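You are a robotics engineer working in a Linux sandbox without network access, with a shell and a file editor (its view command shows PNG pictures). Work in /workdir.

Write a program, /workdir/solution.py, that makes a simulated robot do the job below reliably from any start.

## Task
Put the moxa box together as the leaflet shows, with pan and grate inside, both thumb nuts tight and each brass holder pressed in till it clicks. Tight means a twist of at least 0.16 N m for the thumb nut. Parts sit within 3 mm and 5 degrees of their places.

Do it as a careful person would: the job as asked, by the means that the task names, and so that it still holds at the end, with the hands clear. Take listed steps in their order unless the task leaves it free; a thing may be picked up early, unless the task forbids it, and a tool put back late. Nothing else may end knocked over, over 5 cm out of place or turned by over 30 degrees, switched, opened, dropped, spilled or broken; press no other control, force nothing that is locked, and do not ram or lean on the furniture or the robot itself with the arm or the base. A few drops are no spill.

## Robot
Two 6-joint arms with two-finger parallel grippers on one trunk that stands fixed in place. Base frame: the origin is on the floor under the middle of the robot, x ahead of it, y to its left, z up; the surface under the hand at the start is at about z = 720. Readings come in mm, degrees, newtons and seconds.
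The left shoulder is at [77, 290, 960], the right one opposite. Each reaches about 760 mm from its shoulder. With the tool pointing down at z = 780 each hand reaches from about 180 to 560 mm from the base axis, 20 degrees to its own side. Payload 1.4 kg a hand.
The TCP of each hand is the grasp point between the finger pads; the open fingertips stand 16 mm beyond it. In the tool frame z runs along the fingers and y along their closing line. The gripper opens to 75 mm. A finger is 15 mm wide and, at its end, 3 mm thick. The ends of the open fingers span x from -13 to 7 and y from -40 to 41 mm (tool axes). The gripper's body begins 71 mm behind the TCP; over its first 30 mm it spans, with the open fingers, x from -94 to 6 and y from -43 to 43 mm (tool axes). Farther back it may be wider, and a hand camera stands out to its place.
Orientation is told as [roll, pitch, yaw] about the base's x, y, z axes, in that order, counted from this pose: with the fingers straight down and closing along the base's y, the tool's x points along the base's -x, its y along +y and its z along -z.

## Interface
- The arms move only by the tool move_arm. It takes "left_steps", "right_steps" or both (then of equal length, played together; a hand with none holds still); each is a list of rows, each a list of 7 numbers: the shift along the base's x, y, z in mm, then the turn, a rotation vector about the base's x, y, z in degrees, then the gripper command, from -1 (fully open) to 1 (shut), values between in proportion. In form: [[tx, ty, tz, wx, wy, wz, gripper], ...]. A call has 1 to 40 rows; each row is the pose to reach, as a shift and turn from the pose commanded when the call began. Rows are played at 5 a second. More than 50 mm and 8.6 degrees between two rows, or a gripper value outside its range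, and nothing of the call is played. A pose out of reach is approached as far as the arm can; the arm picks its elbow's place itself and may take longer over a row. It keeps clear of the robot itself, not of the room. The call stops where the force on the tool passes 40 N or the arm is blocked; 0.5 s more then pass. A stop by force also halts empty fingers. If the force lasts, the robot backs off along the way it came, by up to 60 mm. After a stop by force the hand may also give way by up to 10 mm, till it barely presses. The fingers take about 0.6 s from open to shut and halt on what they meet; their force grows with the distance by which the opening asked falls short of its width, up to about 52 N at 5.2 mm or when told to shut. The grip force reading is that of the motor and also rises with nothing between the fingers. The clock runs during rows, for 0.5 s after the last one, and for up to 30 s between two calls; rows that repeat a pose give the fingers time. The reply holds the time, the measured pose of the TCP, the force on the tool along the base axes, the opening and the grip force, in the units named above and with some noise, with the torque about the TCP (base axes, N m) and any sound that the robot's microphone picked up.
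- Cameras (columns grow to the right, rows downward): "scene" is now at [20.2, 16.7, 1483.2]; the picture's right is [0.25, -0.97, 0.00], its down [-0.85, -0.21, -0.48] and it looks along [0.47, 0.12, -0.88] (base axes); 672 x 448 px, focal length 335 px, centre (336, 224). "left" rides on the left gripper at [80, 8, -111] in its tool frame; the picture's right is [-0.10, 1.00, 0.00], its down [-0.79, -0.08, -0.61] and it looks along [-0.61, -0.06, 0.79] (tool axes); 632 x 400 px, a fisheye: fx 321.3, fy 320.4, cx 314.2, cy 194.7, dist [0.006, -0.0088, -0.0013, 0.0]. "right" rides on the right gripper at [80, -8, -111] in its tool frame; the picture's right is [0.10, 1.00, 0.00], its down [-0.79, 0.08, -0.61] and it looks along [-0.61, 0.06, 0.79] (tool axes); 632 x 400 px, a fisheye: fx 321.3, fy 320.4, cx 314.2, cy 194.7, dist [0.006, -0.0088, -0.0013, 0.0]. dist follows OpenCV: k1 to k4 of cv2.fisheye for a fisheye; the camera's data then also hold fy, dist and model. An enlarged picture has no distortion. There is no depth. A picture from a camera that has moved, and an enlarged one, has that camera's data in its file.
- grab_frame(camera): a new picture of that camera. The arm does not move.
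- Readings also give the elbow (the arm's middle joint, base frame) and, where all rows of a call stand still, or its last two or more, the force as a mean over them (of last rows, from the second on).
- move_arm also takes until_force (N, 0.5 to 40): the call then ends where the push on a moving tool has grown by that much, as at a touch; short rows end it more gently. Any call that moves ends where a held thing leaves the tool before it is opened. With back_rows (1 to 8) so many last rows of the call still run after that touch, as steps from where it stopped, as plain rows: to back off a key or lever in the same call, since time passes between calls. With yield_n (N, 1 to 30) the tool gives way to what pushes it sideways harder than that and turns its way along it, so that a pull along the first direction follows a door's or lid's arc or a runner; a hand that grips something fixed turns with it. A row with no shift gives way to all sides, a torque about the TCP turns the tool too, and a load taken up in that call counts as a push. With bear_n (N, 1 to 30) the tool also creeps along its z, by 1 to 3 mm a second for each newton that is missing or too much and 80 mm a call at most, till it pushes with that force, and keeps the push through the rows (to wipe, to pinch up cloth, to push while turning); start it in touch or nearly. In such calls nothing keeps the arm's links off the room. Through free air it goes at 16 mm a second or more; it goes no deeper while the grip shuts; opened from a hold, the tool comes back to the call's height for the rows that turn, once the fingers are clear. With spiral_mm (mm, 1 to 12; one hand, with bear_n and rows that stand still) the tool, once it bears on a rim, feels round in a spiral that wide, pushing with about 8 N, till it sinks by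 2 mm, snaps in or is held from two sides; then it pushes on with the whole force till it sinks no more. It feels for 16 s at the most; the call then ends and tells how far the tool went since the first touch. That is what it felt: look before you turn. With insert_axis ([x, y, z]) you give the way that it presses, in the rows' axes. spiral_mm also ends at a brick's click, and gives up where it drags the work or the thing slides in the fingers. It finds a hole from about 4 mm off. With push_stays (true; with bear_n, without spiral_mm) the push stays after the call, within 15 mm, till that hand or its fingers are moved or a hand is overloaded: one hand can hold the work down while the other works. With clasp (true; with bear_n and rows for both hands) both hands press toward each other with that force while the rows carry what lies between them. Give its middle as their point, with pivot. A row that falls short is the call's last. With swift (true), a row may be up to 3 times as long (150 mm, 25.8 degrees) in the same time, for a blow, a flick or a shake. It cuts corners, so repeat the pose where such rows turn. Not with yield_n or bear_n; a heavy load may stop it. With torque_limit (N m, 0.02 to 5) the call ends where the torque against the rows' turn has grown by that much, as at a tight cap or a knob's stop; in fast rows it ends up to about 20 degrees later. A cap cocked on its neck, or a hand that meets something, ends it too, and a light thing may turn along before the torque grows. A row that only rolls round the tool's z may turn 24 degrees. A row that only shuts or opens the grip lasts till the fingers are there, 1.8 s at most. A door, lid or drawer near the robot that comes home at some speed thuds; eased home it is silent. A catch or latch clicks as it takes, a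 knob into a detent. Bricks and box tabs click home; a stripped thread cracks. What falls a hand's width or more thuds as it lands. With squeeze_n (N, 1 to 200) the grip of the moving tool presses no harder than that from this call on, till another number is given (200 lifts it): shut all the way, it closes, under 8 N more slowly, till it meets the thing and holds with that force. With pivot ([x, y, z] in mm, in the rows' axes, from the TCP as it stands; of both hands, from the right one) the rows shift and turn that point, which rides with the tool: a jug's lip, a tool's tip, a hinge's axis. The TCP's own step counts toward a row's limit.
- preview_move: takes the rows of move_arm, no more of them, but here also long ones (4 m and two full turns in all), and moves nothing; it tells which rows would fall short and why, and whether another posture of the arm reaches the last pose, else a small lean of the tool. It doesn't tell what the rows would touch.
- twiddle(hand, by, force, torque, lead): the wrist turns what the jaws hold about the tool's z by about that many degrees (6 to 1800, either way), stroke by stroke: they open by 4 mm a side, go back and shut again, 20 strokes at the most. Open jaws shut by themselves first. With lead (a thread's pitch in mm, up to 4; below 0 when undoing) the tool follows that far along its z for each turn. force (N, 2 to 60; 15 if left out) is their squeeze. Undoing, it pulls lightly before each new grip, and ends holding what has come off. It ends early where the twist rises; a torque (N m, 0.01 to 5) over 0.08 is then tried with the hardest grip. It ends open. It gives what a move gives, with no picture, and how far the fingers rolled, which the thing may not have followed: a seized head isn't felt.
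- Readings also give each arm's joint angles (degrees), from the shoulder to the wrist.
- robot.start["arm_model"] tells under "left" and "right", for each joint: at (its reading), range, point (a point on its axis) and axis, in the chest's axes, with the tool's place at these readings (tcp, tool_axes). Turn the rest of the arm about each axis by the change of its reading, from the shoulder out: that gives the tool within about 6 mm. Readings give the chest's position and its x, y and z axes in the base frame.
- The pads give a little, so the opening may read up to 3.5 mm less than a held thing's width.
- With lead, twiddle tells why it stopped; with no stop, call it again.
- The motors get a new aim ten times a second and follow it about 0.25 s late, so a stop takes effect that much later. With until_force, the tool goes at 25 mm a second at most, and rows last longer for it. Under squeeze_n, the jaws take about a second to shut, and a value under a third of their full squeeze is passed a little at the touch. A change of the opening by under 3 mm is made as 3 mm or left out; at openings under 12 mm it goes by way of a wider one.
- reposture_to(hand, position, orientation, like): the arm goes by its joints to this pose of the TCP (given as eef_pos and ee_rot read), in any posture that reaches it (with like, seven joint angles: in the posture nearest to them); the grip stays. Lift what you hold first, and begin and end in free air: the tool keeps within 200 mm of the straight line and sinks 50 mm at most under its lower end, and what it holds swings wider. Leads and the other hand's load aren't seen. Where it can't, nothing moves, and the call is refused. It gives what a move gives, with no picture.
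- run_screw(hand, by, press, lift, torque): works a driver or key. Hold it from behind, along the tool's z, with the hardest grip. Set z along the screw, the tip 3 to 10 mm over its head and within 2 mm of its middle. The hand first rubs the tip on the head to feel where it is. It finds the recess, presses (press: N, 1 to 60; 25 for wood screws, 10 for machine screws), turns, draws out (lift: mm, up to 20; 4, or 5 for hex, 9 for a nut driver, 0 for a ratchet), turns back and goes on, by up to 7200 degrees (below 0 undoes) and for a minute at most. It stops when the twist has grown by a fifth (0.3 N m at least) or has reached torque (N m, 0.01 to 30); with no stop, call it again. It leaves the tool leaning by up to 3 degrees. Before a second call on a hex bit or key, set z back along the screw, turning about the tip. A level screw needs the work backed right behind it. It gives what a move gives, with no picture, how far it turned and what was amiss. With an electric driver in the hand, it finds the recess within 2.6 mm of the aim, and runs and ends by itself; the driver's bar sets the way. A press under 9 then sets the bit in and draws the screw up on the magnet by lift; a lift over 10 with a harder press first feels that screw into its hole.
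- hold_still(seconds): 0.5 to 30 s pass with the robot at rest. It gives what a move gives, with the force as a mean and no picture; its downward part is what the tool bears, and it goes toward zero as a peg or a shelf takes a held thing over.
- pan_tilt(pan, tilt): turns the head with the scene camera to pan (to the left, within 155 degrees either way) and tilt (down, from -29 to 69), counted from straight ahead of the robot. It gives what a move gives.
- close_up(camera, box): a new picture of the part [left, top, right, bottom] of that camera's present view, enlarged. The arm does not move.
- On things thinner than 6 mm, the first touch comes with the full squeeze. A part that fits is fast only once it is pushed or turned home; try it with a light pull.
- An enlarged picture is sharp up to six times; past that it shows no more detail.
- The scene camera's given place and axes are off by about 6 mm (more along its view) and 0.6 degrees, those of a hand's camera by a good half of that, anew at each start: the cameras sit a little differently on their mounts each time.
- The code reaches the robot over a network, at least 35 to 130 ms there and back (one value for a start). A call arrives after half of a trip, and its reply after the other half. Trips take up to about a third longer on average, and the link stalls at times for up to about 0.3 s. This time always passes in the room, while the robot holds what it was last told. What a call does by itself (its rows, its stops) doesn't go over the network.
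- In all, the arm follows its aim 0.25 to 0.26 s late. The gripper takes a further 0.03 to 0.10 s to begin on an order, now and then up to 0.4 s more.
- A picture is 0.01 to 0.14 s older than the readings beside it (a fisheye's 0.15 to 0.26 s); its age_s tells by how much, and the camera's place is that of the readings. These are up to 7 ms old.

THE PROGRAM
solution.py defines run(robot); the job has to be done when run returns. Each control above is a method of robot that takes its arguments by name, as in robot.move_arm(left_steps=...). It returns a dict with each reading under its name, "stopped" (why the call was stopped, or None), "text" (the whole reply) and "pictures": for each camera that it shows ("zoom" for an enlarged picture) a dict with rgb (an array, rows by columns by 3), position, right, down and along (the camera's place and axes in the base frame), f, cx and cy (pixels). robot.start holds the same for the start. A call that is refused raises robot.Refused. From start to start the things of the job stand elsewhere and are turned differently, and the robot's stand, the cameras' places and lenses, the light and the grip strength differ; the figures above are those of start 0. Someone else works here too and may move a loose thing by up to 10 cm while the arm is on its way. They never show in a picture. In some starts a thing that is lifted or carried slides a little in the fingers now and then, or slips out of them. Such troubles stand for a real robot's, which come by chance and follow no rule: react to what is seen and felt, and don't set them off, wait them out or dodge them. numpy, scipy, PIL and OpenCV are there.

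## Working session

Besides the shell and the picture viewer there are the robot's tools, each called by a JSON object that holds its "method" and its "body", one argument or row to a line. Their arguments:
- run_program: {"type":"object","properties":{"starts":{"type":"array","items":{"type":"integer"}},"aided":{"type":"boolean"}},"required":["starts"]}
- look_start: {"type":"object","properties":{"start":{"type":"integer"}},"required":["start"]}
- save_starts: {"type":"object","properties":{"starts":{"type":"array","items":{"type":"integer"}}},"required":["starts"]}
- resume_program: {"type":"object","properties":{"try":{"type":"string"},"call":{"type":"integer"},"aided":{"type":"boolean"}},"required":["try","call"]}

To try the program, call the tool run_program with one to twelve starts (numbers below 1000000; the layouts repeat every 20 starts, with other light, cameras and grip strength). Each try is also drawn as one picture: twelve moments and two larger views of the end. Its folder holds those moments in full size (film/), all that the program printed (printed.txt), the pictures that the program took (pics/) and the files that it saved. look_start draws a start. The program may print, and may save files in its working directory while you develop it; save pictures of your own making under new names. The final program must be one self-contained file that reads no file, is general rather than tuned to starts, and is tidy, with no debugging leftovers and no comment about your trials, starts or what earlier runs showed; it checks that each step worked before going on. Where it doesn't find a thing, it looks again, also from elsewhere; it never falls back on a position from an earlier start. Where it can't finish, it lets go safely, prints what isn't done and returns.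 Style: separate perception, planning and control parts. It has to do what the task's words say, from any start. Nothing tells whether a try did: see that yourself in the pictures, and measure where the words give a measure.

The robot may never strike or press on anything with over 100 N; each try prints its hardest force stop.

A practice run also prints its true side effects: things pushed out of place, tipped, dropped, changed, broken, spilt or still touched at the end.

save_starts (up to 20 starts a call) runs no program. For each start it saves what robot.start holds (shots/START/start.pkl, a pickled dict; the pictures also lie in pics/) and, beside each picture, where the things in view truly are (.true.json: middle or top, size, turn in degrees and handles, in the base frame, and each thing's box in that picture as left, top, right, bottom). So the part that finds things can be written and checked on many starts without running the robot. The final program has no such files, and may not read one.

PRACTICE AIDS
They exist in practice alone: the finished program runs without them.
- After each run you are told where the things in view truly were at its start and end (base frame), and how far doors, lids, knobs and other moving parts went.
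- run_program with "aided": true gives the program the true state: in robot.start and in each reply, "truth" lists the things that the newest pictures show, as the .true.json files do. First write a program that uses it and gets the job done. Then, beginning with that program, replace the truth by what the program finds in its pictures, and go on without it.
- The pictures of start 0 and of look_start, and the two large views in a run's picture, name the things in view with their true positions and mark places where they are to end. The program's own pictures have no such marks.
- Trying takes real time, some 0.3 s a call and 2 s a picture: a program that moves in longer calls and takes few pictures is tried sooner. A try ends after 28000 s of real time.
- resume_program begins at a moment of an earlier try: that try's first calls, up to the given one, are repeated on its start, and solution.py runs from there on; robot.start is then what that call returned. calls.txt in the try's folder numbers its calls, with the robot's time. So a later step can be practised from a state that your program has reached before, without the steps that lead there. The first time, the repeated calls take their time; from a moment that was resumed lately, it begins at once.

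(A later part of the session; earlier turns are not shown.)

```bash
cd /workdir && grep -n "" runs/023_start16/printed.txt | awk -F: '$1>100' | cut -c1-190 | grep -v "pose True" | head -150
```

```text
101:[367 t849] CHECKPOINT 4
102:[372 t849] survey 8 []
103:[372 t849] PLAN l holder [433. -87.] t0 g0.3 pick az-12 ln35 c0.1+0.2 -> seat az-15 ln35 c0.0+1.0 bend66
105:[375 t859] find brass holder OK m0.77 n138 moved [ 0. -0. -0.] [ 0. -0. -0.] err[ 0.5  0.1 -0.2] tilt 0.2/0 yaw -90.3/-90.0
106:[376 t863] settle [0.6 0.8 0. ] [-0.2  0.  -0.2] lag [ 0.1  0.3  0.1 -0.2 -0.2 -0.1]
108:[381 t872] held brass holder OK m0.67 n48 moved [ 0.5 -0.4 -1.2] [ 0.1  1.3 -0.3] err[ 4.5 -2.3 -1.2] tilt 1.1/0 yaw -93.1/-83.0
109:[382 t872] held brass holder OK m0.68 n122 moved [ 0.   0.1 -0. ] [ 0.6  0.4 -0. ] err[ 4.5 -2.2 -1.2] tilt 1.7/0 yaw -93.1/-83.0
110:[385 t882] settle [-0.6 -0.1 -0.7] [ 0.1  0.1 -0. ] lag [ 0.1  0.4  0.2 -0.1 -0.1 -0.1]
111:[388 t887] lower short -0.8
112:[390 t894] press True 27.6
114:[395 t899] seated brass holder OK m0.74 n119 moved [-0.3  0.1  0.5] [ 0.1  0.1 -0. ] err[ 2.3 -0.8  0.5] tilt 0.2/0 yaw -89.9/-84.0
115:[396 t904] FILLED brass holder
116:[396 t904] CHECKPOINT 5
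117:[401 t904] survey 7 []
118:[401 t904] PLAN l holder [525.  12.] t1 g0.2 pick az15 ln25 c0.1+0.2 -> seat az0 ln25 c0.0+1.0 bend53
120:[404 t913] find brass holder OK m0.85 n83 moved [-0. -0.  0.] [ 0. -0. -0.] err[ 0.3 -0.4  0.1] tilt 0.3/0 yaw -90.3/-96.0
121:[405 t917] settle [-0.4  0.9 -1.2] [-0.4  0.1  0.2] lag [ 0.1  0.3  0.1 -0.2 -0.2 -0.1]
123:[410 t926] held brass holder OK m0.69 n46 moved [ 1.4 -0.1  0.8] [-0.   0.3 -0.4] err[ 2.7 -1.2 -0.4] tilt 0.6/0 yaw -104.7/-111.0
124:[411 t926] held brass holder OK m0.86 n113 moved [-0.7  0.1  0.6] [ 0.2 -0.2 -0. ] err[ 2.  -1.1  0.3] tilt 0.5/0 yaw -104.7/-111.0
125:[413 t933] settle [0.2 0.1 1.2] [ 0.2 -0.1 -0.3] lag [ 0.1  0.4  0.3 -0.2 -0.2 -0.1]
126:[415 t937] lower short 14.2
127:[417 t942] settle [-0.1  0.5 -0.1] [-0.1  0.3  0. ] lag [ 0.1  0.3  0.1 -0.2 -0.2 -0.1]
128:[419 t945] lower short 15.5
129:[423 t956] settle [ 0.8  0.2 -0.3] [ 0.  -0.2  0.2] lag [ 0.2  0.5  0.   0.  -0.1 -0. ]
130:[426 t961] lower short 0.1
131:[427 t964] press True 27.8
133:[432 t969] seated brass holder OK m0.69 n117 moved [0.1 0.5 0.3] [0.  0.4 0. ] err[ 2.6 -0.4  0.3] tilt 0.5/0 yaw -89.9/-112.0
134:[433 t974] FILLED brass holder
135:[433 t974] CHECKPOINT 6
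136:[438 t974] survey 6 []
137:[438 t974] PLAN l holder [ 339. -211.] t0 g0.3 pick az-53 ln30 c0.0+0.2 -> seat az0 ln30 c0.0+1.0 bend86
139:[441 t984] find brass holder OK m0.84 n139 moved [-0.  0.  0.] [-0. -0. -0.] err[-0.5 -0.4  0.5] tilt 0.1/0 yaw -90.3/-35.0
140:[443 t991] settle [ 0.2  0.2 -0.2] [-0.   0.1  0.1] lag [ 0.1  0.3 -0.  -0.1 -0.2 -0.1]
142:[449 t1003] held brass holder OK m0.78 n45 moved [ 0.6 -0.2 -0.2] [-0.1  0.5 -0.2] err[ 2.2 -1.1 -0.2] tilt 0.5/1 yaw -37.6/20.0
143:[450 t1003] held brass holder OK m0.93 n115 moved [-1.   0.1  0.8] [-0.  -0.6 -0. ] err[ 1.3 -1.   0.7] tilt 0.4/1 yaw -37.6/20.0
144:[453 t1013] settle [-0.9  0.2 -1.3] [-0.   0.2 -0. ] lag [ 0.2  0.4  0.3 -0.2 -0.3 -0.2]
145:[455 t1016] lower short 15.2
146:[459 t1028] settle [-1.3 -0.1 -1.3] [ 0.1  0.1 -0.2] lag [ 0.1  0.4  0.4 -0.2 -0.1 -0.1]
147:[461 t1031] lower short 15.4
148:[464 t1040] settle [ 0.1  0.5 -0.7] [-0.  0. -0.] lag [ 0.1  0.3  0.2 -0.2 -0.2 -0.2]
149:[466 t1043] lower short 16.5
151:[469 t1047] held brass holder OK m0.65 n46 moved [ 0.6 -0.1 -0.7] [-0.   0.7 -0.1] err[ 1.8 -0.2  0.3] tilt 1.2/0 yaw -37.6/21.0
152:[470 t1047] held brass holder OK m0.84 n118 moved [-0.6  0.1  0.7] [ 0.1 -0.6 -0. ] err[ 1.2 -0.1  0.9] tilt 0.6/0 yaw -37.7/21.0
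153:[472 t1054] settle [ 0.3 -0.1  0.8] [ 0.2 -0.1 -0. ] lag [ 0.1  0.4  0.3 -0.2 -0.1 -0.1]
154:[474 t1057] lower short 15.1
155:[478 t1069] settle [ 0.5 -0.2 -0.2] [-0.2  0.  -0. ] lag [ 0.1  0.3  0.4 -0.2 -0.  -0.3]
156:[480 t1072] lower short 16.3
157:[483 t1080] settle [-0.5  0.1 -0.5] [ 0.   0.2 -0. ] lag [ 0.   0.3  0.3 -0.2 -0.  -0.2]
158:[485 t1084] lower short 16.0
160:[488 t1088] held brass holder OK m0.66 n46 moved [ 0.7 -0.1 -0.7] [-0.   0.7 -0.2] err[ 2.2 -0.3  0.8] tilt 0.8/0 yaw -37.9/21.0
161:[489 t1088] held brass holder OK m0.85 n115 moved [-0.8  0.1  0.7] [ 0.  -0.5 -0. ] err[ 1.5 -0.2  1.5] tilt 0.2/0 yaw -37.9/21.0
162:[492 t1098] settle [-1.1  0.5 -1. ] [ 0.1 -0.   0.1] lag [ 0.1  0.3  0.4 -0.2 -0.2 -0.2]
163:[495 t1102] lower short 0.4
164:[497 t1109] press True 27.8
166:[502 t1114] seated brass holder OK m0.79 n116 moved [-1.4  0.6  1.3] [ 0.   0.3 -0. ] err[ 1.1 -0.4  1.3] tilt 0.3/0 yaw -89.9/21.0
167:[503 t1118] FILLED brass holder
168:[503 t1118] CHECKPOINT 7
169:[508 t1118] survey 5 []
170:[508 t1118] PLAN r holder [ 561. -192.] t0 g0.3 pick az61 ln50 c0.2+0.2 -> seat az45 ln50 c0.0+1.0 bend48
172:[511 t1124] find brass holder OK m0.90 n148 moved [-0. -0.  0.] [-0. -0. -0.] err[-0.1 -0.   0.4] tilt 0.0/0 yaw -90.3/43.0
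173:[514 t1134] settle [-0.1  0.4  0.2] [0.1 0.  0. ] lag [-0.   0.1  0.2  0.1 -0.1 -0.1]
175:[519 t1144] held brass holder OK m0.76 n48 moved [0.4 0.6 1.4] [ 0.2  0.9 -0.2] err[ 1.5 -1.1  0.2] tilt 0.4/1 yaw -105.0/25.0
176:[520 t1144] held brass holder OK m0.70 n144 moved [ 1.   1.3 -0.8] [-2.2  2.5 -0. ] err[ 2.5  0.2 -0.4] tilt 3.3/1 yaw -105.1/25.0
177:[523 t1155] settle [-0.7 -0.1  0.9] [-0.   0.2  0.1] lag [ 0.2 -0.   0.9 -0.1  0.   0. ]
178:[524 t1156] lower short 16.5
179:[528 t1168] settle [-0.5  0.2  0.8] [-0.1  0.1  0.3] lag [ 0.2  0.   1.1 -0.5 -0.2  0. ]
180:[529 t1170] lower short 16.5
181:[533 t1181] settle [-0.2  0.2 -0.7] [-0.  -0.3  0.1] lag [ 0.2  0.1  0.7 -0.  -0.1  0.1]
182:[535 t1185] lower short 14.2
184:[538 t1188] held brass holder OK m0.74 n47 moved [-1.3 -1.8  0.6] [ 1.6 -2.2  0.7] err[ 0.4 -1.   0.4] tilt 1.6/2 yaw -105.5/23.0
185:[539 t1188] held brass holder OK m0.81 n118 moved [-0.4 -0.3  0.2] [ 0.1 -0.  -0. ] err[-0.  -1.3  0.6] tilt 1.7/2 yaw -105.5/23.0
186:[542 t1198] settle [-0.4 -0.1  0.1] [-0.1 -0.1 -0. ] lag [ 0.1 -0.   0.9 -0.1 -0.   0.1]
187:[544 t1202] lower short 16.1
188:[547 t1210] settle [-0.1 -0.1  1. ] [-0.1 -0.2  0. ] lag [ 0.1  0.2  0.6 -0.1  0.1 -0. ]
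189:[548 t1212] lower short 16.4
190:[552 t1223] settle [-0.1  0.3  1.1] [-0.1  0.   0.1] lag [ 0.1  0.   0.8 -0.1 -0.   0. ]
191:[553 t1225] lower short 16.6
193:[556 t1229] held brass holder OK m0.72 n48 moved [ 0.3  0.2 -0.2] [-0.2  0.1 -0. ] err[ 0.7 -1.2  1.1] tilt 1.0/1 yaw -105.3/23.0
194:[557 t1229] held brass holder OK m0.83 n120 moved [-0.3 -0.2  0.2] [-0.  -0.1 -0. ] err[ 0.5 -1.4  1.3] tilt 0.9/1 yaw -105.3/23.0
195:[560 t1239] settle [-0.5  0.7  0. ] [-0.4  0.2 -0.2] lag [ 0.1  0.1  0.4  0.4 -0.   0. ]
196:[563 t1243] lower short -0.0
197:[564 t1248] press True 27.6
199:[569 t1253] seated brass holder OK m0.77 n106 moved [-1.9 -0.5  1.3] [ 0.1  0.3 -0. ] err[ 0.7 -1.5  1.3] tilt 0.3/0 yaw -89.9/23.0
200:[570 t1258] FILLED brass holder
201:[570 t1258] CHECKPOINT 8
202:[575 t1258] survey 4 []
203:[575 t1258] PLAN l  stick [470. -11.] t0 g0.1 pick az-27 ln30 c0.0+0.3 -> seat az-15 ln30 c0.0+0.5 bend51
205:[578 t1264] find moxa stick OK m0.81 n208 moved [0.1 0.4 1.2] [-0.1 -0.3  0. ] err[-0.2  0.3  1.4] tilt 0.5/0 yaw -90.0/-90.0
206:[579 t1268] settle [-0.3 -0.7 -1. ] [-0.1  0.1  0.1] lag [ 0.1  0.3  0.1 -0.2 -0.2 -0.1]
208:[584 t1279] held moxa stick OK m0.80 n81 moved [ 1.2 -0.5  1.9] [-0.1 -0.4 -0.3] err[-0.1 -0.9  1.6] tilt 0.2/1 yaw -77.8/-77.0
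209:[585 t1279] held moxa stick OK m0.80 n151 moved [-0.1  0.2  0.3] [-0.1 -0.2 -0. ] err[-0.2 -0.7  1.9] tilt 0.4/1 yaw -77.8/-77.0
210:[588 t1289] settle [-0.2 -0.1 -2.1] [ 0.2  0.1 -0.2] lag [ 0.   0.3 -0.  -0.1 -0.1 -0.2]
211:[592 t1295] lower short 2.5
213:[597 t1300] seated moxa stick OK m0.87 n164 moved [-1.9  0.9  3.4] [ 0.1 -0.   0. ] err[ 0.7 -0.   1.4] tilt 0.1/0 yaw -89.9/-77.0
214:[597 t1300] MISHAP the moxa stick doesn't sit right
215:[606 t1311] survey 4 []
216:[606 t1311] PLAN l  stick [592. 156.] t0 g0.1 pick az-17 ln30 c0.0+0.3 -> seat az-15 ln30 c0.0+0.5 bend51
218:[609 t1317] find moxa stick OK m0.41 n118 moved [ 0.4 -0.2 -0.5] [-0.2 -0.2 -0. ] err[  0.    0.  -25.1] tilt 0.7/0 yaw -89.9/-77.0
219:[609 t1317] MISHAP the moxa stick lies otherwise than it seemed
220:[618 t1327] survey 4 []
221:[618 t1327] PLAN l  stick [591. 156.] t1 g0.1 pick az-17 ln31 c0.0+0.3 -> seat az-15 ln30 c0.0+0.5 bend51
223:[621 t1333] find moxa stick OK m0.43 n127 moved [ 0.3 -0.2 -1.1] [-0.1  0.  -0. ] err[ -0.1  -0.1 -25.9] tilt 0.7/0 yaw -89.9/-77.0
224:[622 t1338] settle [-0.4 -0.5 -0.2] [0.1 0.1 0. ] lag [ 0.1  0.3  0.1 -0.2 -0.2 -0.1]
226:[627 t1348] held moxa stick FAIL m0.18 n74 moved [ 2.5 -1.  -0.8] [-2.4 -8.4  0.4] err[  1.6  -1.7 -27.1] tilt 8.8/0 yaw -87.0/-75.0
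227:[628 t1348] held moxa stick FAIL m0.19 n145 moved [ 0.4 -0.1  2.9] [-1.8 -6.3 -0.2] err[  0.   -0.9 -23. ] tilt 6.6/0 yaw -87.8/-75.0
228:[631 t1356] settle [-0.1 -1.2 -0.6] [-0.3 -0.   0.1] lag [ 0.1  0.3  0.1 -0.2 -0.2 -0.1]
229:[633 t1358] lower short -1.5
230:[636 t1364] MISHAP the moxa stick doesn't show in the hand
231:[646 t1373] survey 3 []
232:[646 t1373] PLAN l  stick [471. -74.] t0 g0.1 pick az-47 ln30 c0.0+0.3 -> seat az-15 ln30 c0.0+0.5 bend51
234:[649 t1380] find moxa stick OK m0.79 n203 moved [0.  0.7 1.1] [-0.4 -0.2  0. ] err[-0.4  0.6  1.3] tilt 0.6/0 yaw -90.0/-90.0
235:[650 t1384] settle [ 0.6 -0.7  0.8] [-0.   0.2 -0.1] lag [ 0.1  0.3  0.1 -0.2 -0.2 -0.1]
237:[655 t1395] held moxa stick OK m0.80 n75 moved [ 1.6 -1.1  0.1] [-0.7  0.2 -0.9] err[ 1.8 -1.2 -0.2] tilt 2.3/2 yaw -60.3/-59.0
238:[656 t1395] held moxa stick OK m0.74 n147 moved [ 0.6 -0.2 -0.4] [ 0.3  0.4 -0.1] err[ 2.4 -1.4 -0.6] tilt 2.1/2 yaw -60.5/-59.0
239:[659 t1405] settle [-8.2  7.7 -6.9] [0.6 1.7 0.7] lag [0.9 0.5 0.8 2.9 2.5 0.3]
240:[661 t1409] lower short 27.8
241:[665 t1420] settle [-4.7 -2.8 -3.6] [-0.1  0.7 -0.2] lag [-0.2  0.6  0.5  1.7 -1.  -0.5]
242:[667 t1424] lower short 28.7
243:[671 t1435] settle [-3.4 -6.7 -2. ] [-0.5  0.4 -0.6] lag [-0.4  0.5  0.7  1.4 -1.5 -0.6]
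244:[673 t1439] lower short 28.8
246:[676 t1443] held moxa stick FAIL m0.39 n70 moved [1.1 0.2 1. ] [-1.  -5.5  0.9] err[ 0.6 -2.1  0.3] tilt 8.3/9 yaw -57.8/-60.0
247:[677 t1443] held moxa stick FAIL m0.31 n130 moved [ 5.5 -2.  -1.5] [-1.9 -2.7 -0.4] err[ 4.9 -4.1 -2.5] tilt 6.1/9 yaw -59.3/-60.0
248:[681 t1455] settle [-2.  -0.3 -7.1] [0.2 0.3 0.2] lag [-0.3  1.2  0.6 -0.9  0.1 -0.5]
249:[682 t1457] lower short 14.3
250:[685 t1462] MISHAP the moxa stick doesn't show in the hand
251:[698 t1473] survey 3 []
252:[698 t1473] PLAN l  stick [ 471. -137.] t0 g0.1 pick az-38 ln35 c0.0+0.3 -> seat az-15 ln35 c0.0+0.5 bend61
254:[701 t1482] find moxa stick OK m0.81 n207 moved [-0.2  0.7  1.1] [-0.5 -0.3  0. ] err[-0.6  0.6  1.3] tilt 0.7/0 yaw -90.0/-90.0
255:[703 t1489] settle [-0.2  0.7 -0.8] [ 0.1  0.4 -0. ] lag [ 0.   0.5 -0.3 -0.  -0.1 -0.2]
257:[709 t1502] held moxa stick OK m0.66 n77 moved [-0.9  0.3  3.2] [-0.9 -2.2 -0.3] err[ 1.2 -0.6  1.6] tilt 3.2/2 yaw -69.1/-66.0
258:[709 t1502] held moxa stick OK m0.66 n77 moved [-0.2  0.1  0.1] [-0.1 -0.1  0. ] err[ 1.  -0.5  1.7] tilt 3.4/2 yaw -69.1/-66.0
259:[712 t1511] settle [-5.5  4.  -4.4] [0.3 1.2 0.1] lag [0.6 0.6 0.5 2.2 1.4 0.1]
260:[714 t1515] lower short 30.0
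261:[718 t1526] settle [-5.  -1.  -4.3] [ 0.1  0.9 -0.2] lag [-0.1  0.6  0.4  1.7 -0.8 -0.4]
262:[720 t1530] lower short 29.6
263:[724 t1541] settle [-1.8 -7.2 -2.6] [-0.9  0.4 -0.4] lag [-0.3  0.7  0.2  1.9 -1.4 -0.7]
264:[725 t1543] lower short 33.8
266:[728 t1547] held moxa stick OK m0.40 n75 moved [ 3.3 -0.5  0.7] [-1.  -5.6  1.8] err[-0.6 -3.3  2.2] tilt 7.6/7 yaw -65.4/-60.0
267:[728 t1547] held moxa stick FAIL m0.40 n75 moved [-0.1  0.  -0. ] [0.  0.1 0. ] err[-0.7 -3.3  2.2] tilt 7.6/7 yaw -65.4/-60.0
268:[732 t1559] settle [-0.5  0.1 -4.4] [ 0.2 -0.  -0.1] lag [ 0.1  0.9  0.1 -0.5 -0.1 -0.2]
269:[733 t1561] lower short 11.7
270:[736 t1566] MISHAP the moxa stick doesn't show in the hand
271:[751 t1578] survey 4 ['tick[667. 174.]t96:0.39', 'tick[ 444. -106.]t87:0.31']
272:[751 t1578] PLAN l  stick [ 471. -200.] t0 g0.2 pick az-48 ln45 c0.0+0.3 -> seat az-15 ln45 c0.0+0.5 bend78
273:[753 t1588] pose False rest [ 0.4 -0.3  0.2] [0.15 0.1  0.06]
274:[754 t1588] find moxa stick OK m0.79 n174 moved [ 0.1 -0.4  1.2] [-0.1  0.2  0. ] err[-0.3 -0.6  1.4] tilt 0.1/0 yaw -90.0/-90.0
275:[756 t1595] settle [-0.6  0.4 -1.1] [0.1 0.  0.2] lag [ 0.1  0.4 -0.3 -0.1 -0.2 -0.1]
277:[762 t1608] held moxa stick OK m0.70 n79 moved [-1.   0.1 -0.1] [-1.1 -2.4 -0.3] err[-1.  -0.1  2.2] tilt 4.2/3 yaw -58.2/-60.0
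278:[762 t1608] held moxa stick OK m0.70 n79 moved [-0.1  0.   0. ] [-0. -0. -0.] err[-1.1 -0.1  2.2] tilt 4.2/3 yaw -58.2/-60.0
279:[765 t1618] settle [-6.9  0.8 -4.5] [ 0.1  1.5 -0.1] lag [0.4 0.5 0.6 2.5 1.3 0. ]
```

```bash
cd /workdir && cat src/30_fit.py src/35_calibration.py
```

```text
# ======================================================================================
# Perception: pictures, and fitting solids to their edges
# ======================================================================================

TONES = np.array([[0.2, 1.2, 0.0], [0.2, -1.2, 0.8], [0.2, 0.0, -0.8]], np.float32)   # brightness, two hues


class View:
    """A picture with its lens, and the pose (right, down, along) that its camera is taken to have."""

    def __init__(self, picture):
        self.rgb = np.asarray(picture["rgb"], np.float32)
        self.size = np.array(self.rgb.shape[1::-1])
        self.focal = np.array([picture["f"], picture.get("fy", picture["f"])], float)
        self.centre = np.array([picture["cx"], picture["cy"]]) - 0.5
        self.fisheye = picture.get("model") == "fisheye"
        self.bend = np.r_[1.0, picture["dist"]][::-1] if self.fisheye else None
        axes = np.c_[picture["right"], picture["down"], picture["along"]]
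        self.given = pose(Rotation.from_matrix(axes).as_matrix(), picture["position"])
        self.pose = self.given
        self.hidden = np.zeros(self.rgb.shape[:2], np.uint8)
        self.tones = cv2.GaussianBlur(self.rgb @ TONES, (0, 0), 0.7)

    @property
    def eye(self):
        return self.pose[:3, 3]

    def project(self, points):
        p = (np.asarray(points, float) - self.eye) @ self.pose[:3, :3]
        if not self.fisheye:
            return self.centre + self.focal * p[..., :2] / np.maximum(p[..., 2:], 1.0)
        off_axis = np.arctan2(norm(p[..., :2], axis=-1, keepdims=True), p[..., 2:]).clip(0, 1.5)
        return self.centre + self.focal * unit(p[..., :2]) * off_axis * np.polyval(self.bend, off_axis ** 2)

    def across(self, points, along):
        """The direction in the picture that is square to each edge."""
        return unit(self.project(points + 0.1 * along) - self.project(points))[:, ::-1] * [1, -1]

    def rays(self, pixels):
        p = (np.asarray(pixels, float) - self.centre) / self.focal
        if not self.fisheye:
            return unit(np.concatenate([p, np.ones_like(p[..., :1])], -1)) @ self.pose[:3, :3].T
        bent = off_axis = norm(p, axis=-1, keepdims=True)
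        for _ in range(3):
            off_axis = bent / np.polyval(self.bend, off_axis ** 2)
        return np.concatenate([unit(p) * np.sin(off_axis), np.cos(off_axis)], -1) @ self.pose[:3, :3].T

    def on_level(self, pixels, z):
        """Where the rays of these pixels meet a level plane."""
        rays = self.rays(pixels)
        return self.eye + rays * (z - self.eye[2]) / np.minimum(rays[..., 2:], -1e-3)

    def scale(self, point):
        """Pixels to a millimetre at a point."""
        return self.focal[0] / norm(point - self.eye)

    def shows(self, pixels, border=3):
        inside = np.all((pixels >= border) & (pixels < self.size - 1 - border), axis=-1)
        column, row = np.moveaxis(np.clip(np.rint(pixels), 0, self.size - 1).astype(int), -1, 0)
        return inside & (self.hidden[row, column] == 0)

    def hide(self, points):
        """Marks the outline round these points as covered by the robot."""
        pixels = self.project(points).clip(-5000, 5000).astype(np.int32)
        cv2.fillConvexPoly(self.hidden, cv2.convexHull(pixels), 1)

    def sample(self, image, pixels):
        flat = pixels.astype(np.float32).reshape(len(pixels), -1, 2)
        values = cv2.remap(image, flat, None, cv2.INTER_LINEAR, borderMode=cv2.BORDER_REPLICATE)
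        return values.reshape(*pixels.shape[:-1], *image.shape[2:])


def expected_edges(view, bodies, others, spacing=7.0):
    """The edges that some bodies should show in a view: points, directions, steps in tone, gloss, trust."""
    found = [(np.zeros((0, 3)), np.zeros((0, 3)))]
    for body in bodies:
        eye = apply(inv(body.pose), view.eye)
        step = min(spacing / view.scale(body.middle), body.shape.reach / 6)
        found += [(apply(body.pose, points), along @ body.pose[:3, :3].T) for solid in body.shape.solids
                  if solid.sharp for points, along in solid.edges(eye, step)]
    points, along = stacked(found)
    pixels, across = view.project(points), view.across(points, along)
    keep = np.flatnonzero(view.shows(pixels + 2 * across) & view.shows(pixels - 2 * across))
    if not len(keep):
        return points[keep], along[keep], np.zeros((0, 3)), np.zeros(0), np.zeros(0)
    everything = [*bodies, *others]
    depth = cast(everything, view.eye, unit(points[keep] - view.eye), len(bodies))[0]
    keep = keep[depth > norm(points[keep] - view.eye, axis=1) - 0.7]
    beside = view.rays(np.vstack([pixels[keep] + s * across[keep] for s in (-1.3, 1.3)]))
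    _, looks, index = cast(everything, view.eye, beside, len(bodies))
    looks, index = looks.reshape(2, -1, 4), index.reshape(2, -1)
    contrast, gloss = (looks[1] - looks[0])[:, :3] @ TONES, looks[..., 3].max(0)
    clear = (norm(contrast, axis=1) > 9) | ((gloss > 0) & (index[0] != index[1]))
    clear &= index.min(0) >= 0
    faint = (looks[..., 3].min(0) > 0) | (looks[..., :3].max((0, 2)) < 70) & bodies[0].shape.round
    trust = np.where(faint & (index[0] == index[1]), 0.2, 1.0)
    return points[keep[clear]], along[keep[clear]], contrast[clear], gloss[clear], trust[clear]


class Edges:
    """Expected edges, and the steps in a picture that lie within some pixels of each."""

    def __init__(self, view, search, points, along, contrast, gloss=0.0, trust=1.0):
        self.view, self.points, self.trust = view, points, trust * np.ones(len(points))
        self.pixels, self.across = view.project(points), view.across(points, along)
        self.offsets = self.strengths = np.zeros((0, 1))
        if len(points):
            self.find(contrast, gloss, search)

    def __len__(self):
        return len(self.points)

    def find(self, contrast, gloss, search):
        """Notes, across each edge, the few steps in the picture that are most like the one expected."""
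        s = np.arange(-search - 1.5, search + 1.6, 0.5)
        path = self.pixels[:, None] + s[:, None] * self.across[:, None]
        along = self.across[:, None, ::-1] * [-1, 1]
        tones = sum(self.view.sample(self.view.tones, path + t * along) for t in (-1.2, 0, 1.2)) / 3
        steps, s = tones[:, 4:] - tones[:, :-4], s[2:-2]
        size = norm(steps, axis=2)
        likeness = np.einsum("nsk,nk->ns", steps, unit(contrast)) / np.maximum(size, 1e-6)
        likeness = np.maximum(likeness, np.reshape(gloss, (-1, 1)))
        before, here, after = size[:, :-2], size[:, 1:-1], size[:, 2:]
        peak = (here >= before) & (here > after) & self.view.shows(path[:, 3:-3], 2)
        wanted = np.clip(np.minimum(0.3 * norm(contrast, axis=1, keepdims=True), 0.16 * tones[:, 3:-3, 0]), 6, 20)
        strength = peak * np.clip((here - 2) / wanted, 0, 1) ** 2 * np.clip((likeness[:, 1:-1] - 0.2) / 0.5, 0, 1)
        place = s[1:-1] + 0.25 * (after - before) / np.maximum(2 * here - before - after, 1e-6)
        best = np.argsort(-strength * (1 + here / 100), axis=1)[:, :5]
        self.offsets = np.take_along_axis(place, best, 1).clip(-999, 999)
        self.strengths = np.take_along_axis(strength, best, 1)

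    def slopes(self, about):
        """How each edge moves across itself, in pixels, with a step of its body about a point."""
        by_shift = np.stack([((self.view.project(self.points + 0.1 * e) - self.pixels) * self.across).sum(1) * 10
                             for e in np.eye(3)], 1)
        return np.c_[by_shift, np.cross(self.points - about, by_shift)]

    def pull(self, moves, blur):
        """For edges moved by so much: how far off the picture's steps lie, and how much each counts."""
        gaps = self.offsets - moves[:, None]
        weights = self.strengths * np.exp(-0.5 * (gaps / blur) ** 2)
        total = weights.sum(1)
        return (weights * gaps).sum(1) / np.maximum(total, 1e-9), self.trust * total / (total + 0.15)

    def match(self, moves, blur):
        """For edges moved by so much: how well the picture bears each out, from 0 to 1."""
        gaps = (self.offsets.T.astype(np.float32) - moves.T[..., None, :].astype(np.float32)) / blur
        return (self.strengths.T * np.exp(-0.5 * gaps ** 2)).max(-2).T


def spreads(shift, turn):
    """The covariance of a step with these spreads, in mm and degrees, along the base's axes."""
    return np.diag(np.r_[np.ones(3) * shift, np.ones(3) * rad(turn)] ** 2)


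def first_step(edge_sets, slopes, doubt, so_far, reach):
    """The best of a grid of steps along the two directions in which doubt moves the edges most."""
    root = np.linalg.cholesky(doubt)
    _, sizes, ways = np.linalg.svd(np.vstack(slopes) @ root, full_matrices=False)
    ways = (root @ ways[:2].T) / sizes[:2] * np.sqrt(sum(map(len, slopes)) / 2)
    ticks = np.linspace(-reach, reach, 2 * min(int(reach / 1.5), 10) + 1)
    steps = ways @ np.reshape(np.meshgrid(ticks, ticks), (2, -1))
    blur = max(1.3, reach / 10)
    score = sum(e.trust @ e.match(J @ steps, blur) for e, J in zip(edge_sets, slopes))
    whole = steps + so_far[:, None]
    score = score / sum(e.trust.sum() for e in edge_sets) - 0.008 * (whole * np.linalg.solve(doubt, whole)).sum(0)
    return steps[:, score.argmax()]


def solve_step(edge_sets, about, doubt, so_far, reach):
    """The step that brings edges onto their pictures, and the information that the pictures hold on it."""
    edge_sets = [e for e in edge_sets if len(e)]
    slopes = [e.slopes(about) for e in edge_sets]
    step, prior = np.zeros(6), inv(doubt)
    if reach > 4 and sum(map(len, slopes)) > 6:
        step = first_step(edge_sets, slopes, doubt, so_far, reach)
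    for width in np.geomspace(max(1.5, reach / 4), max(0.9, reach / 12), 10):
        information, gradient = np.zeros((6, 6)), np.zeros(6)
        for edges, J in zip(edge_sets, slopes):
            gaps, weights = edges.pull(J @ step, width)
            weights = weights / (0.35 * width) ** 2 / (1 + weights.sum() / 40)
            information += J.T @ (J * weights[:, None])
            gradient += J.T @ (weights * gaps)
        step += np.linalg.solve(information + prior, gradient - prior @ (step + so_far))
    return step, information


@dataclass
class Fit:
    pose: np.ndarray
    information: np.ndarray     # on a step about the point that the fit turned round
    match: float                # the share of the expected edges that the pictures show
    count: float


def mean_match(edge_sets, step, about, blur):
    count = sum(e.trust.sum() for e in edge_sets)
    return sum(e.trust @ e.match(e.slopes(about) @ step, blur) for e in edge_sets if len(e)) / max(count, 1), count


def fit_body(views, body, others, doubt, search, rounds=3):
    """Fits a body's pose to views; doubt is the covariance of its pose, search how far to look in mm."""
    T, about = body.pose, body.middle
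    scale = max(view.scale(about) for view in views)
    for reach in np.geomspace(max(search * scale, 3.0), 3.0, rounds):
        edge_sets = [Edges(view, reach, *expected_edges(view, [body.at(T)], others)) for view in views]
        step, information = solve_step(edge_sets, about, doubt, step_between(body.pose, T, about), reach)
        T = moved(T, step, about)
    return Fit(T, information, *mean_match(edge_sets, step, about, max(1.0, 0.4 * scale)))


def fit_camera(views, expected, doubt, about):
    """Fits the common pose of views to the edges that are expected in each; doubt is its covariance."""
    first = views[0].pose
    search = 3 * np.sqrt(np.trace(doubt[3:, 3:]) / 3 + np.trace(doubt[:3, :3]) / 3 / norm(about - first[:3, 3]) ** 2)
    search = min(search, 0.14) * max(view.focal[0] for view in views)
    for reach in np.geomspace(max(search, 4.0), 3.0, 2 + int(search > 8) + int(search > 25)):
        edge_sets = [Edges(view, reach, *expected(view)) for view in views]
        step, information = solve_step(edge_sets, about, doubt, step_between(views[0].pose, first, about), reach)
        for view in views:
            view.pose = inv(moved(np.eye(4), step, about)) @ view.pose
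    return Fit(views[0].pose, information, *mean_match(edge_sets, step, about, 1.0))


# ======================================================================================
# Perception: where the hands and the cameras truly are
# ======================================================================================

class Calibration:
    """A Kalman filter for what lies between an arm's readings and the true poses of its tool and camera."""
    OFFSETS, SAG, BASE, MOUNT, REST = slice(0, 6), slice(6, 10), slice(10, 16), slice(16, 22), slice(22, 28)
    SPREADS = np.r_[rad([2.2] * 6 + [0.3] * 4), 8, 8, 6, rad([0.7, 0.7, 0.1]), 4, 3, 5, rad([0.3] * 3),
                    0.6, 0.6, 0.6, rad([0.2] * 3)]

    def __init__(self, linkage, mount):
        self.linkage, self.drawn_mount = linkage, mount
        self.state, self.covariance = np.zeros(len(self.SPREADS)), np.diag(self.SPREADS ** 2)
        self.last, self.unbase = None, np.eye(4)

    def bend(self, q, x):
        return x[self.OFFSETS] + np.r_[0, x[self.SAG] * self.linkage.loads(q), 0]

    def tool(self, q, x=None):
        x = self.state if x is None else x
        T = moved(self.linkage.tool(q + self.bend(q, x)), x[self.BASE], self.linkage.base)
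        return moved(T, x[self.REST], T[:3, 3])

    def mount(self, x=None):
        return moved(self.drawn_mount, (self.state if x is None else x)[self.MOUNT], self.drawn_mount[:3, 3])

    def joints(self, T):
        """The readings at which the tool truly has a pose, or None where it is out of reach."""
        x = self.state
        q = self.linkage.solve(self.unbase @ moved(T, -x[self.REST], T[:3, 3]))
        return None if q is None else q - self.bend(q - self.bend(q, x), x)

    def rough_joints(self, T):
        """The same to about a degree, but quicker."""
        q = self.linkage.solve(self.unbase @ T)
        return None if q is None else q - self.state[self.OFFSETS]

    def arrive(self, q):
        """What the model leaves unexplained holds only near the posture where it was seen."""
        kept = 0.0 if self.last is None else 0.95 * np.exp(-norm(q - self.last) / 0.8)
        self.last = q
        self.state[self.REST] *= kept
        self.covariance[self.REST] *= kept
        self.covariance[:, self.REST] *= kept
        self.covariance[self.REST, self.REST] += np.diag((1 - kept ** 2) * self.SPREADS[self.REST] ** 2)

    def learn(self, views, camera_of, expected, about, slack=1.0):
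        """Fits the views' pose to the expected edges; camera_of gives that pose for a state."""
        prior = camera_of(self.state)
        H = np.column_stack([step_between(prior, camera_of(self.state + nudge), about)
                             for nudge in np.diag(self.SPREADS / 100)]) / (self.SPREADS / 100)
        doubt = H @ self.covariance @ H.T + spreads(0.15, 0.04) * slack ** 2
        for view in views:
            view.pose = prior
        fit = fit_camera(views, expected, doubt, about)
        if fit.match < 0.5 or fit.count < 40:
            for view in views:
                view.pose = prior
            return False
        gain = self.covariance @ H.T @ inv(doubt)
        self.state = self.state + gain @ step_between(prior, fit.pose, about)
        self.covariance = self.covariance - gain @ (doubt - inv(fit.information + inv(doubt))) @ gain.T
        self.unbase = inv(moved(np.eye(4), self.state[self.BASE], self.linkage.base))
        return True


class Camera:
    """Takes pictures, and gives each its true pose and the outline of what the robot covers."""

    def __init__(self, robot, name):
        self.robot, self.name = robot, name

    def frame(self):
        return self.placed(View(self.robot.grab_frame(camera=self.name)["pictures"][self.name]))

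    def enlarge(self, whole, middle, size):
        size = np.minimum(size, whole.size)
        corner = np.clip(middle - size / 2, 0, whole.size - size)
        box = [int(v) for v in np.r_[corner, corner + size]]
        return self.placed(View(self.robot.close_up(camera=self.name, box=box)["pictures"]["zoom"]))

    def zoom(self, whole, points, most):
        """An enlarged picture, at most so many times, that holds these points."""
        pixels = whole.project(points)
        form = np.full(2, whole.size[0]) if whole.fisheye else whole.size
        share = max(1 / most, 1.25 * (np.ptp(pixels, axis=0) / form).max())
        return self.enlarge(whole, (pixels.min(0) + pixels.max(0)) / 2, form * min(share, (whole.size / form).min()))


class HandCamera(Camera):
    def __init__(self, robot, arm):
        super().__init__(robot, arm.side)
        self.arm, self.model = arm, arm.model

    def placed(self, view):
        T, width = self.arm.tool, self.arm.width
        view.pose = T @ self.model.mount()
        view.hidden[:] = 0
        tip, root = FINGER_OUTLINE[1:], [*FINGER_OUTLINE[[0, 1, 8, 9]], (7, 25, -52), (7, 25, -71), (-88, 25, -48),
                                         (-60, 0, -48), (7, 0, -71)]
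        for points, side in itertools.product((tip, root), (-1, 1)):
            view.hide(apply(T, np.vstack([finger(points + np.array(margin), width, side)
                                          for margin in ((0.3, 0.4, 0.4), (0, -0.4, 0))])))
        view.hide(apply(T, list(itertools.product((-94, 8), (-60, -20, 20, 60), (-57, -101)))))
        if view.fisheye:
            rows, columns = np.indices(view.hidden.shape)
            view.hidden[np.hypot(columns - view.centre[0], rows - view.centre[1]) > 1.04 * view.focal[0]] = 1
        return view

    def learn_mount(self, whole):
        """Finds how the camera sits on the hand, from the outlines of the empty fingers."""
        outlines = [finger(FINGER_OUTLINE, self.arm.width, side)[::side] for side in (-1, 1)]
        view = self.zoom(whole, apply(self.arm.tool, np.vstack(outlines)), 3)
        view.hidden[:] = 0
        points, along = stacked(line(a, b, 1.2) for outline in outlines for a, b in zip(outline, outline[1:]))

        def expected(view):
            shown = view.shows(view.project(points))
            return points[shown], along[shown], np.tile([-50.0, 0, 0], (shown.sum(), 1))

        return self.model.learn([view], self.model.mount, expected, np.zeros(3))

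    def learn_pose(self, views, scene, held=None):
        """Finds where the hand truly is, from the things in the views that stay put."""
        q = self.arm.joints
        self.model.arrive(q)
        landmarks = scene.fixtures + [part for part in scene.seated if part.shape is LID]
        others = scene.bodies(*landmarks) + ([held] if held else [])
        found = any(self.model.learn(views, lambda x: self.model.tool(q, x) @ self.model.mount(x),
                                     lambda view: expected_edges(view, landmarks, others, 9.0),
                                     self.arm.tool[:3, 3], slack) for slack in (1, 25))
        for view in views:
            self.placed(view)
        return found


class HeadCamera(Camera):
    def __init__(self, robot, arms):
        super().__init__(robot, "scene")
        self.arms, self.error = arms, np.eye(4)

    def placed(self, view):
        view.pose = view.given @ self.error
        view.hidden[:] = 0
        ball = unit(np.array([p for p in itertools.product((-1, 0, 1), repeat=3) if any(p)], float))
        for arm in self.arms:
            joints = arm.linkage.frames(arm.joints)[0]
            for a, b in zip(joints[:4], joints[1:]):
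                view.hide(np.vstack([a + 60 * ball, b + 60 * ball]))
            centres, radii = hand_balls(OPEN)
            view.hide(np.vstack(apply(arm.tool, centres[::2])[:, None] + (radii[::2, None, None] + 14) * ball))
        return view

    def tiles(self, whole, points):
        """Enlarged pictures that together hold these points."""
        pixels, size = whole.project(points).clip(0, whole.size), whole.size / 3
        low, high = pixels.min(0) + size / 2, pixels.max(0) - size / 2
        columns, rows = (np.linspace(a, b, 1 + int(np.ceil(max(b - a, 0) / (s - 4)))) for a, b, s in zip(low, high, size))
        return [self.enlarge(whole, np.array(middle), size) for middle in itertools.product(columns, rows)]

    def learn_pose(self, scene):
        """Ties the camera to the scene's fixtures."""
        whole = self.frame()
        views = [whole, *self.tiles(whole, scene.fixtures[0].skin)]
        others = scene.bodies(*scene.fixtures)
        for chosen, doubt in (([whole], spreads(8, 1)), (views[1:], spreads(3, 0.5))):
            fit = fit_camera(chosen, lambda view: expected_edges(view, scene.fixtures, others, 9.0), doubt,
                             scene.box.middle)
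            self.error = inv(whole.given) @ fit.pose
            for view in views:
                self.placed(view)
        return fit.match > 0.45
```

```bash
cd /workdir && nproc && free -g | head -2 && cat dev/u14.py && cat dev/util.py && ls runs/023_start0/*.pkl && tail -5 runs/023_start0/printed.txt | cut -c1-200
```

```text
2
               total        used        free      shared  buff/cache   available
Mem:               3           0           3           0           0           3
from fake import *
class PArm:
    def __init__(s,side): s.side=side;s.linkage=Linkage(side);s.model=Calibration(s.linkage,np.eye(4));s.held=None
SH={'pan':PAN,'grate':GRATE,'lid':LID,'nut':NUT,'holder':HOLDER,'stick':STICK}
def truth_scene(n,rng):
    th={}
    for c in ('scene','left','right'):
        for t in json.load(open(f'shots/{n}/pics/000_{c}.true.json'))['things']: th[(t['name'],*t['centre'])]=t
    th=list(th.values());y0=[t for t in th if 'board' in t['name']][0]['centre'][1];sc=Scene(pose(at=(488,y0,720)))
    for t in th:
        s=SH.get(t['name'].split()[-1])
        if not s: continue
        R=rot_z(rad(t['yaw']+90)) if s in PLATES else rot_z(np.pi if s is NUT else rng.uniform(0,6.28))@rot_y(rad(t['tilt']))
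        b=Body(s,pose(R,np.array(t['centre'])-R@s.middle));sc.loose[b if s is STICK else rested(sc,b)]=1.
    return sc
def show(w):
    f=lambda T:f"az{deg(heading(-T[:3,0]+T[:3,2]*T[2,0]*0)):.0f} ln{deg(angle_between(T[:3,2],-UP))*np.sign(-T[2,0]):.0f}"
    return f"{w.arm.side[0]} {w.part.shape.name[-6:]} {w.part.middle[:2].round()} t{deg(w.part.tilt):.0f} g{w.grip.cost:.1f} pick {f(w.pick.tool)} c{w.pick.cost:.1f}+{w.pick.crowding:.1f} -> {'seat' if w.seat else 'board'} {f(w.drop.tool)} c{w.drop.cost:.1f}+{w.drop.crowding:.1f} bend{deg(w.arm.linkage.solve(w.drop.tool)[2]-Linkage.KINK):.0f}"
if __name__=='__main__':
  arms=[PArm('left'),PArm('right')]
  for n in sys.argv[1:]:
    sc=truth_scene(n,np.random.default_rng(int(n)));print('start',n,sc.pose[1,3],len(sc.loose))
    for seat in sc.seats:
        for k in range(5):
            t=time.time();w=next_transfer(sc,arms,seat)
            if not w: print('  NONE',seat.shape.name);break
            print(f'  {time.time()-t:.1f}s',show(w));sc.loose.pop(w.part)
            if w.seat is seat: break
            b=w.part.at(w.drop.tool@w.grip.hold)
            if not w.seat and b.shape.round:
                R=rot_z(heading(b.axis))@rot_y(0 if b.tilt<.6 else rad(81) if b.tilt<2.2 else np.pi);b=rested(sc,b.at(pose(R,b.middle-R@b.shape.middle)))
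            sc.loose[b]=1.
        seat.part=sc.goal(seat)
import sys,json,pickle,time; sys.path.insert(0,'/workdir/dev')
import lib
from lib import *
np.set_printoptions(precision=2,suppress=True,linewidth=170)
def draw(view,bodies,others=(),k=2,crop=None,name=None,spacing=5):
    e=Edges(view,3,*expected_edges(view,bodies,list(others),spacing))
    im=cv2.resize(view.rgb.clip(0,255).astype(np.uint8)[:,:,::-1],None,fx=k,fy=k,interpolation=cv2.INTER_CUBIC)
    cs,_=cv2.findContours(cv2.resize(view.hidden,None,fx=k,fy=k,interpolation=cv2.INTER_NEAREST),cv2.RETR_LIST,cv2.CHAIN_APPROX_NONE)
    cv2.drawContours(im,cs,-1,(255,0,255),1)
    for p,m in zip(e.pixels,e.match(np.zeros(len(e)),max(1,.4*view.scale(bodies[0].middle))) if len(e) else []):
        cv2.circle(im,tuple(np.rint(((p+.5)*k-.5)*16).astype(int)),16,(255,60,0) if m>0.4 else (0,0,255),-1,cv2.LINE_AA,4)
    if crop is not None: im=im[int(crop[1]*k):int(crop[3]*k),int(crop[0]*k):int(crop[2]*k)]
    if name: cv2.imwrite(name,im)
    return im
def tile(ims,cols,name):
    h=max(i.shape[0] for i in ims);w=max(i.shape[1] for i in ims)
    M=np.zeros((h*((len(ims)+cols-1)//cols),w*cols,3),np.uint8)
    for k,i in enumerate(ims): M[k//cols*h:k//cols*h+i.shape[0],k%cols*w:k%cols*w+i.shape[1]]=i
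    cv2.imwrite(name,M)
def loadpic(path):
    d=json.load(open(path.replace('.png','.json')));d['rgb']=cv2.imread(path)[:,:,::-1];return d
def fixtures(y0):
    return [Body(lib.BOARD,pose(at=(488,y0,720))),Body(lib.BOX,pose(at=(568,y0,734))),Body(lib.CLEATS,pose(at=(568,y0,734)))]+[Body(lib.STAND,pose(at=(478,y0-205-63*i,734))) for i in range(4)]
def homes(y0):
    return [Body(lib.LID,pose(at=(543,y0+250,734))),Body(lib.PAN,pose(at=(388,y0+190,734))),Body(lib.GRATE,pose(at=(393,y0+350,734)))]+[Body(lib.STICK,pose(at=(478,y0-205-63*i,734))) for i in range(4)]
def table(y0=0): return Body(lib.BOOTH,pose(at=(488,150,720)))
FING=np.array([(x,t,z) for x,ts,z in [(9,(-2,5),18),(-7,(-2,5),18),(9,(-2,24),-48),(9,(-2,25),-71),(-88,(-2,22),-46),(-88,(-2,22),-71)] for t in ts],float)
def hidehand(v,T,w):
    for s in (-1,1): v.hide(apply(T,(FING+[0,w/2,0])*[1,s,1]))
    v.hide(apply(T,[(x,y,z) for x in (-94,8) for y in (-52,0,52) for z in (-56,-101)]))
    if v.fisheye:
        yy,xx=np.mgrid[:400,:632];v.hidden[np.hypot(xx-314,yy-195)>335]=1
runs/023_start0/ck_125_2.pkl
runs/023_start0/ck_298_3.pkl
runs/023_start0/ck_382_4.pkl
runs/023_start0/ck_44_b.pkl
runs/023_start0/ck_70_0.pkl
runs/023_start0/ck_98_1.pkl
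[382 t568] MISHAP no thumb nut is found where a hand can take it
[382 t568] GAVE UP thumb nut
[382 t568] CHECKPOINT 4
[382 t568] RESULT [1, 1, 1, 1, 0, 0, 0, 0, 0, 0, 0, 0, 0]
                                                                                                                                                                                                        
```

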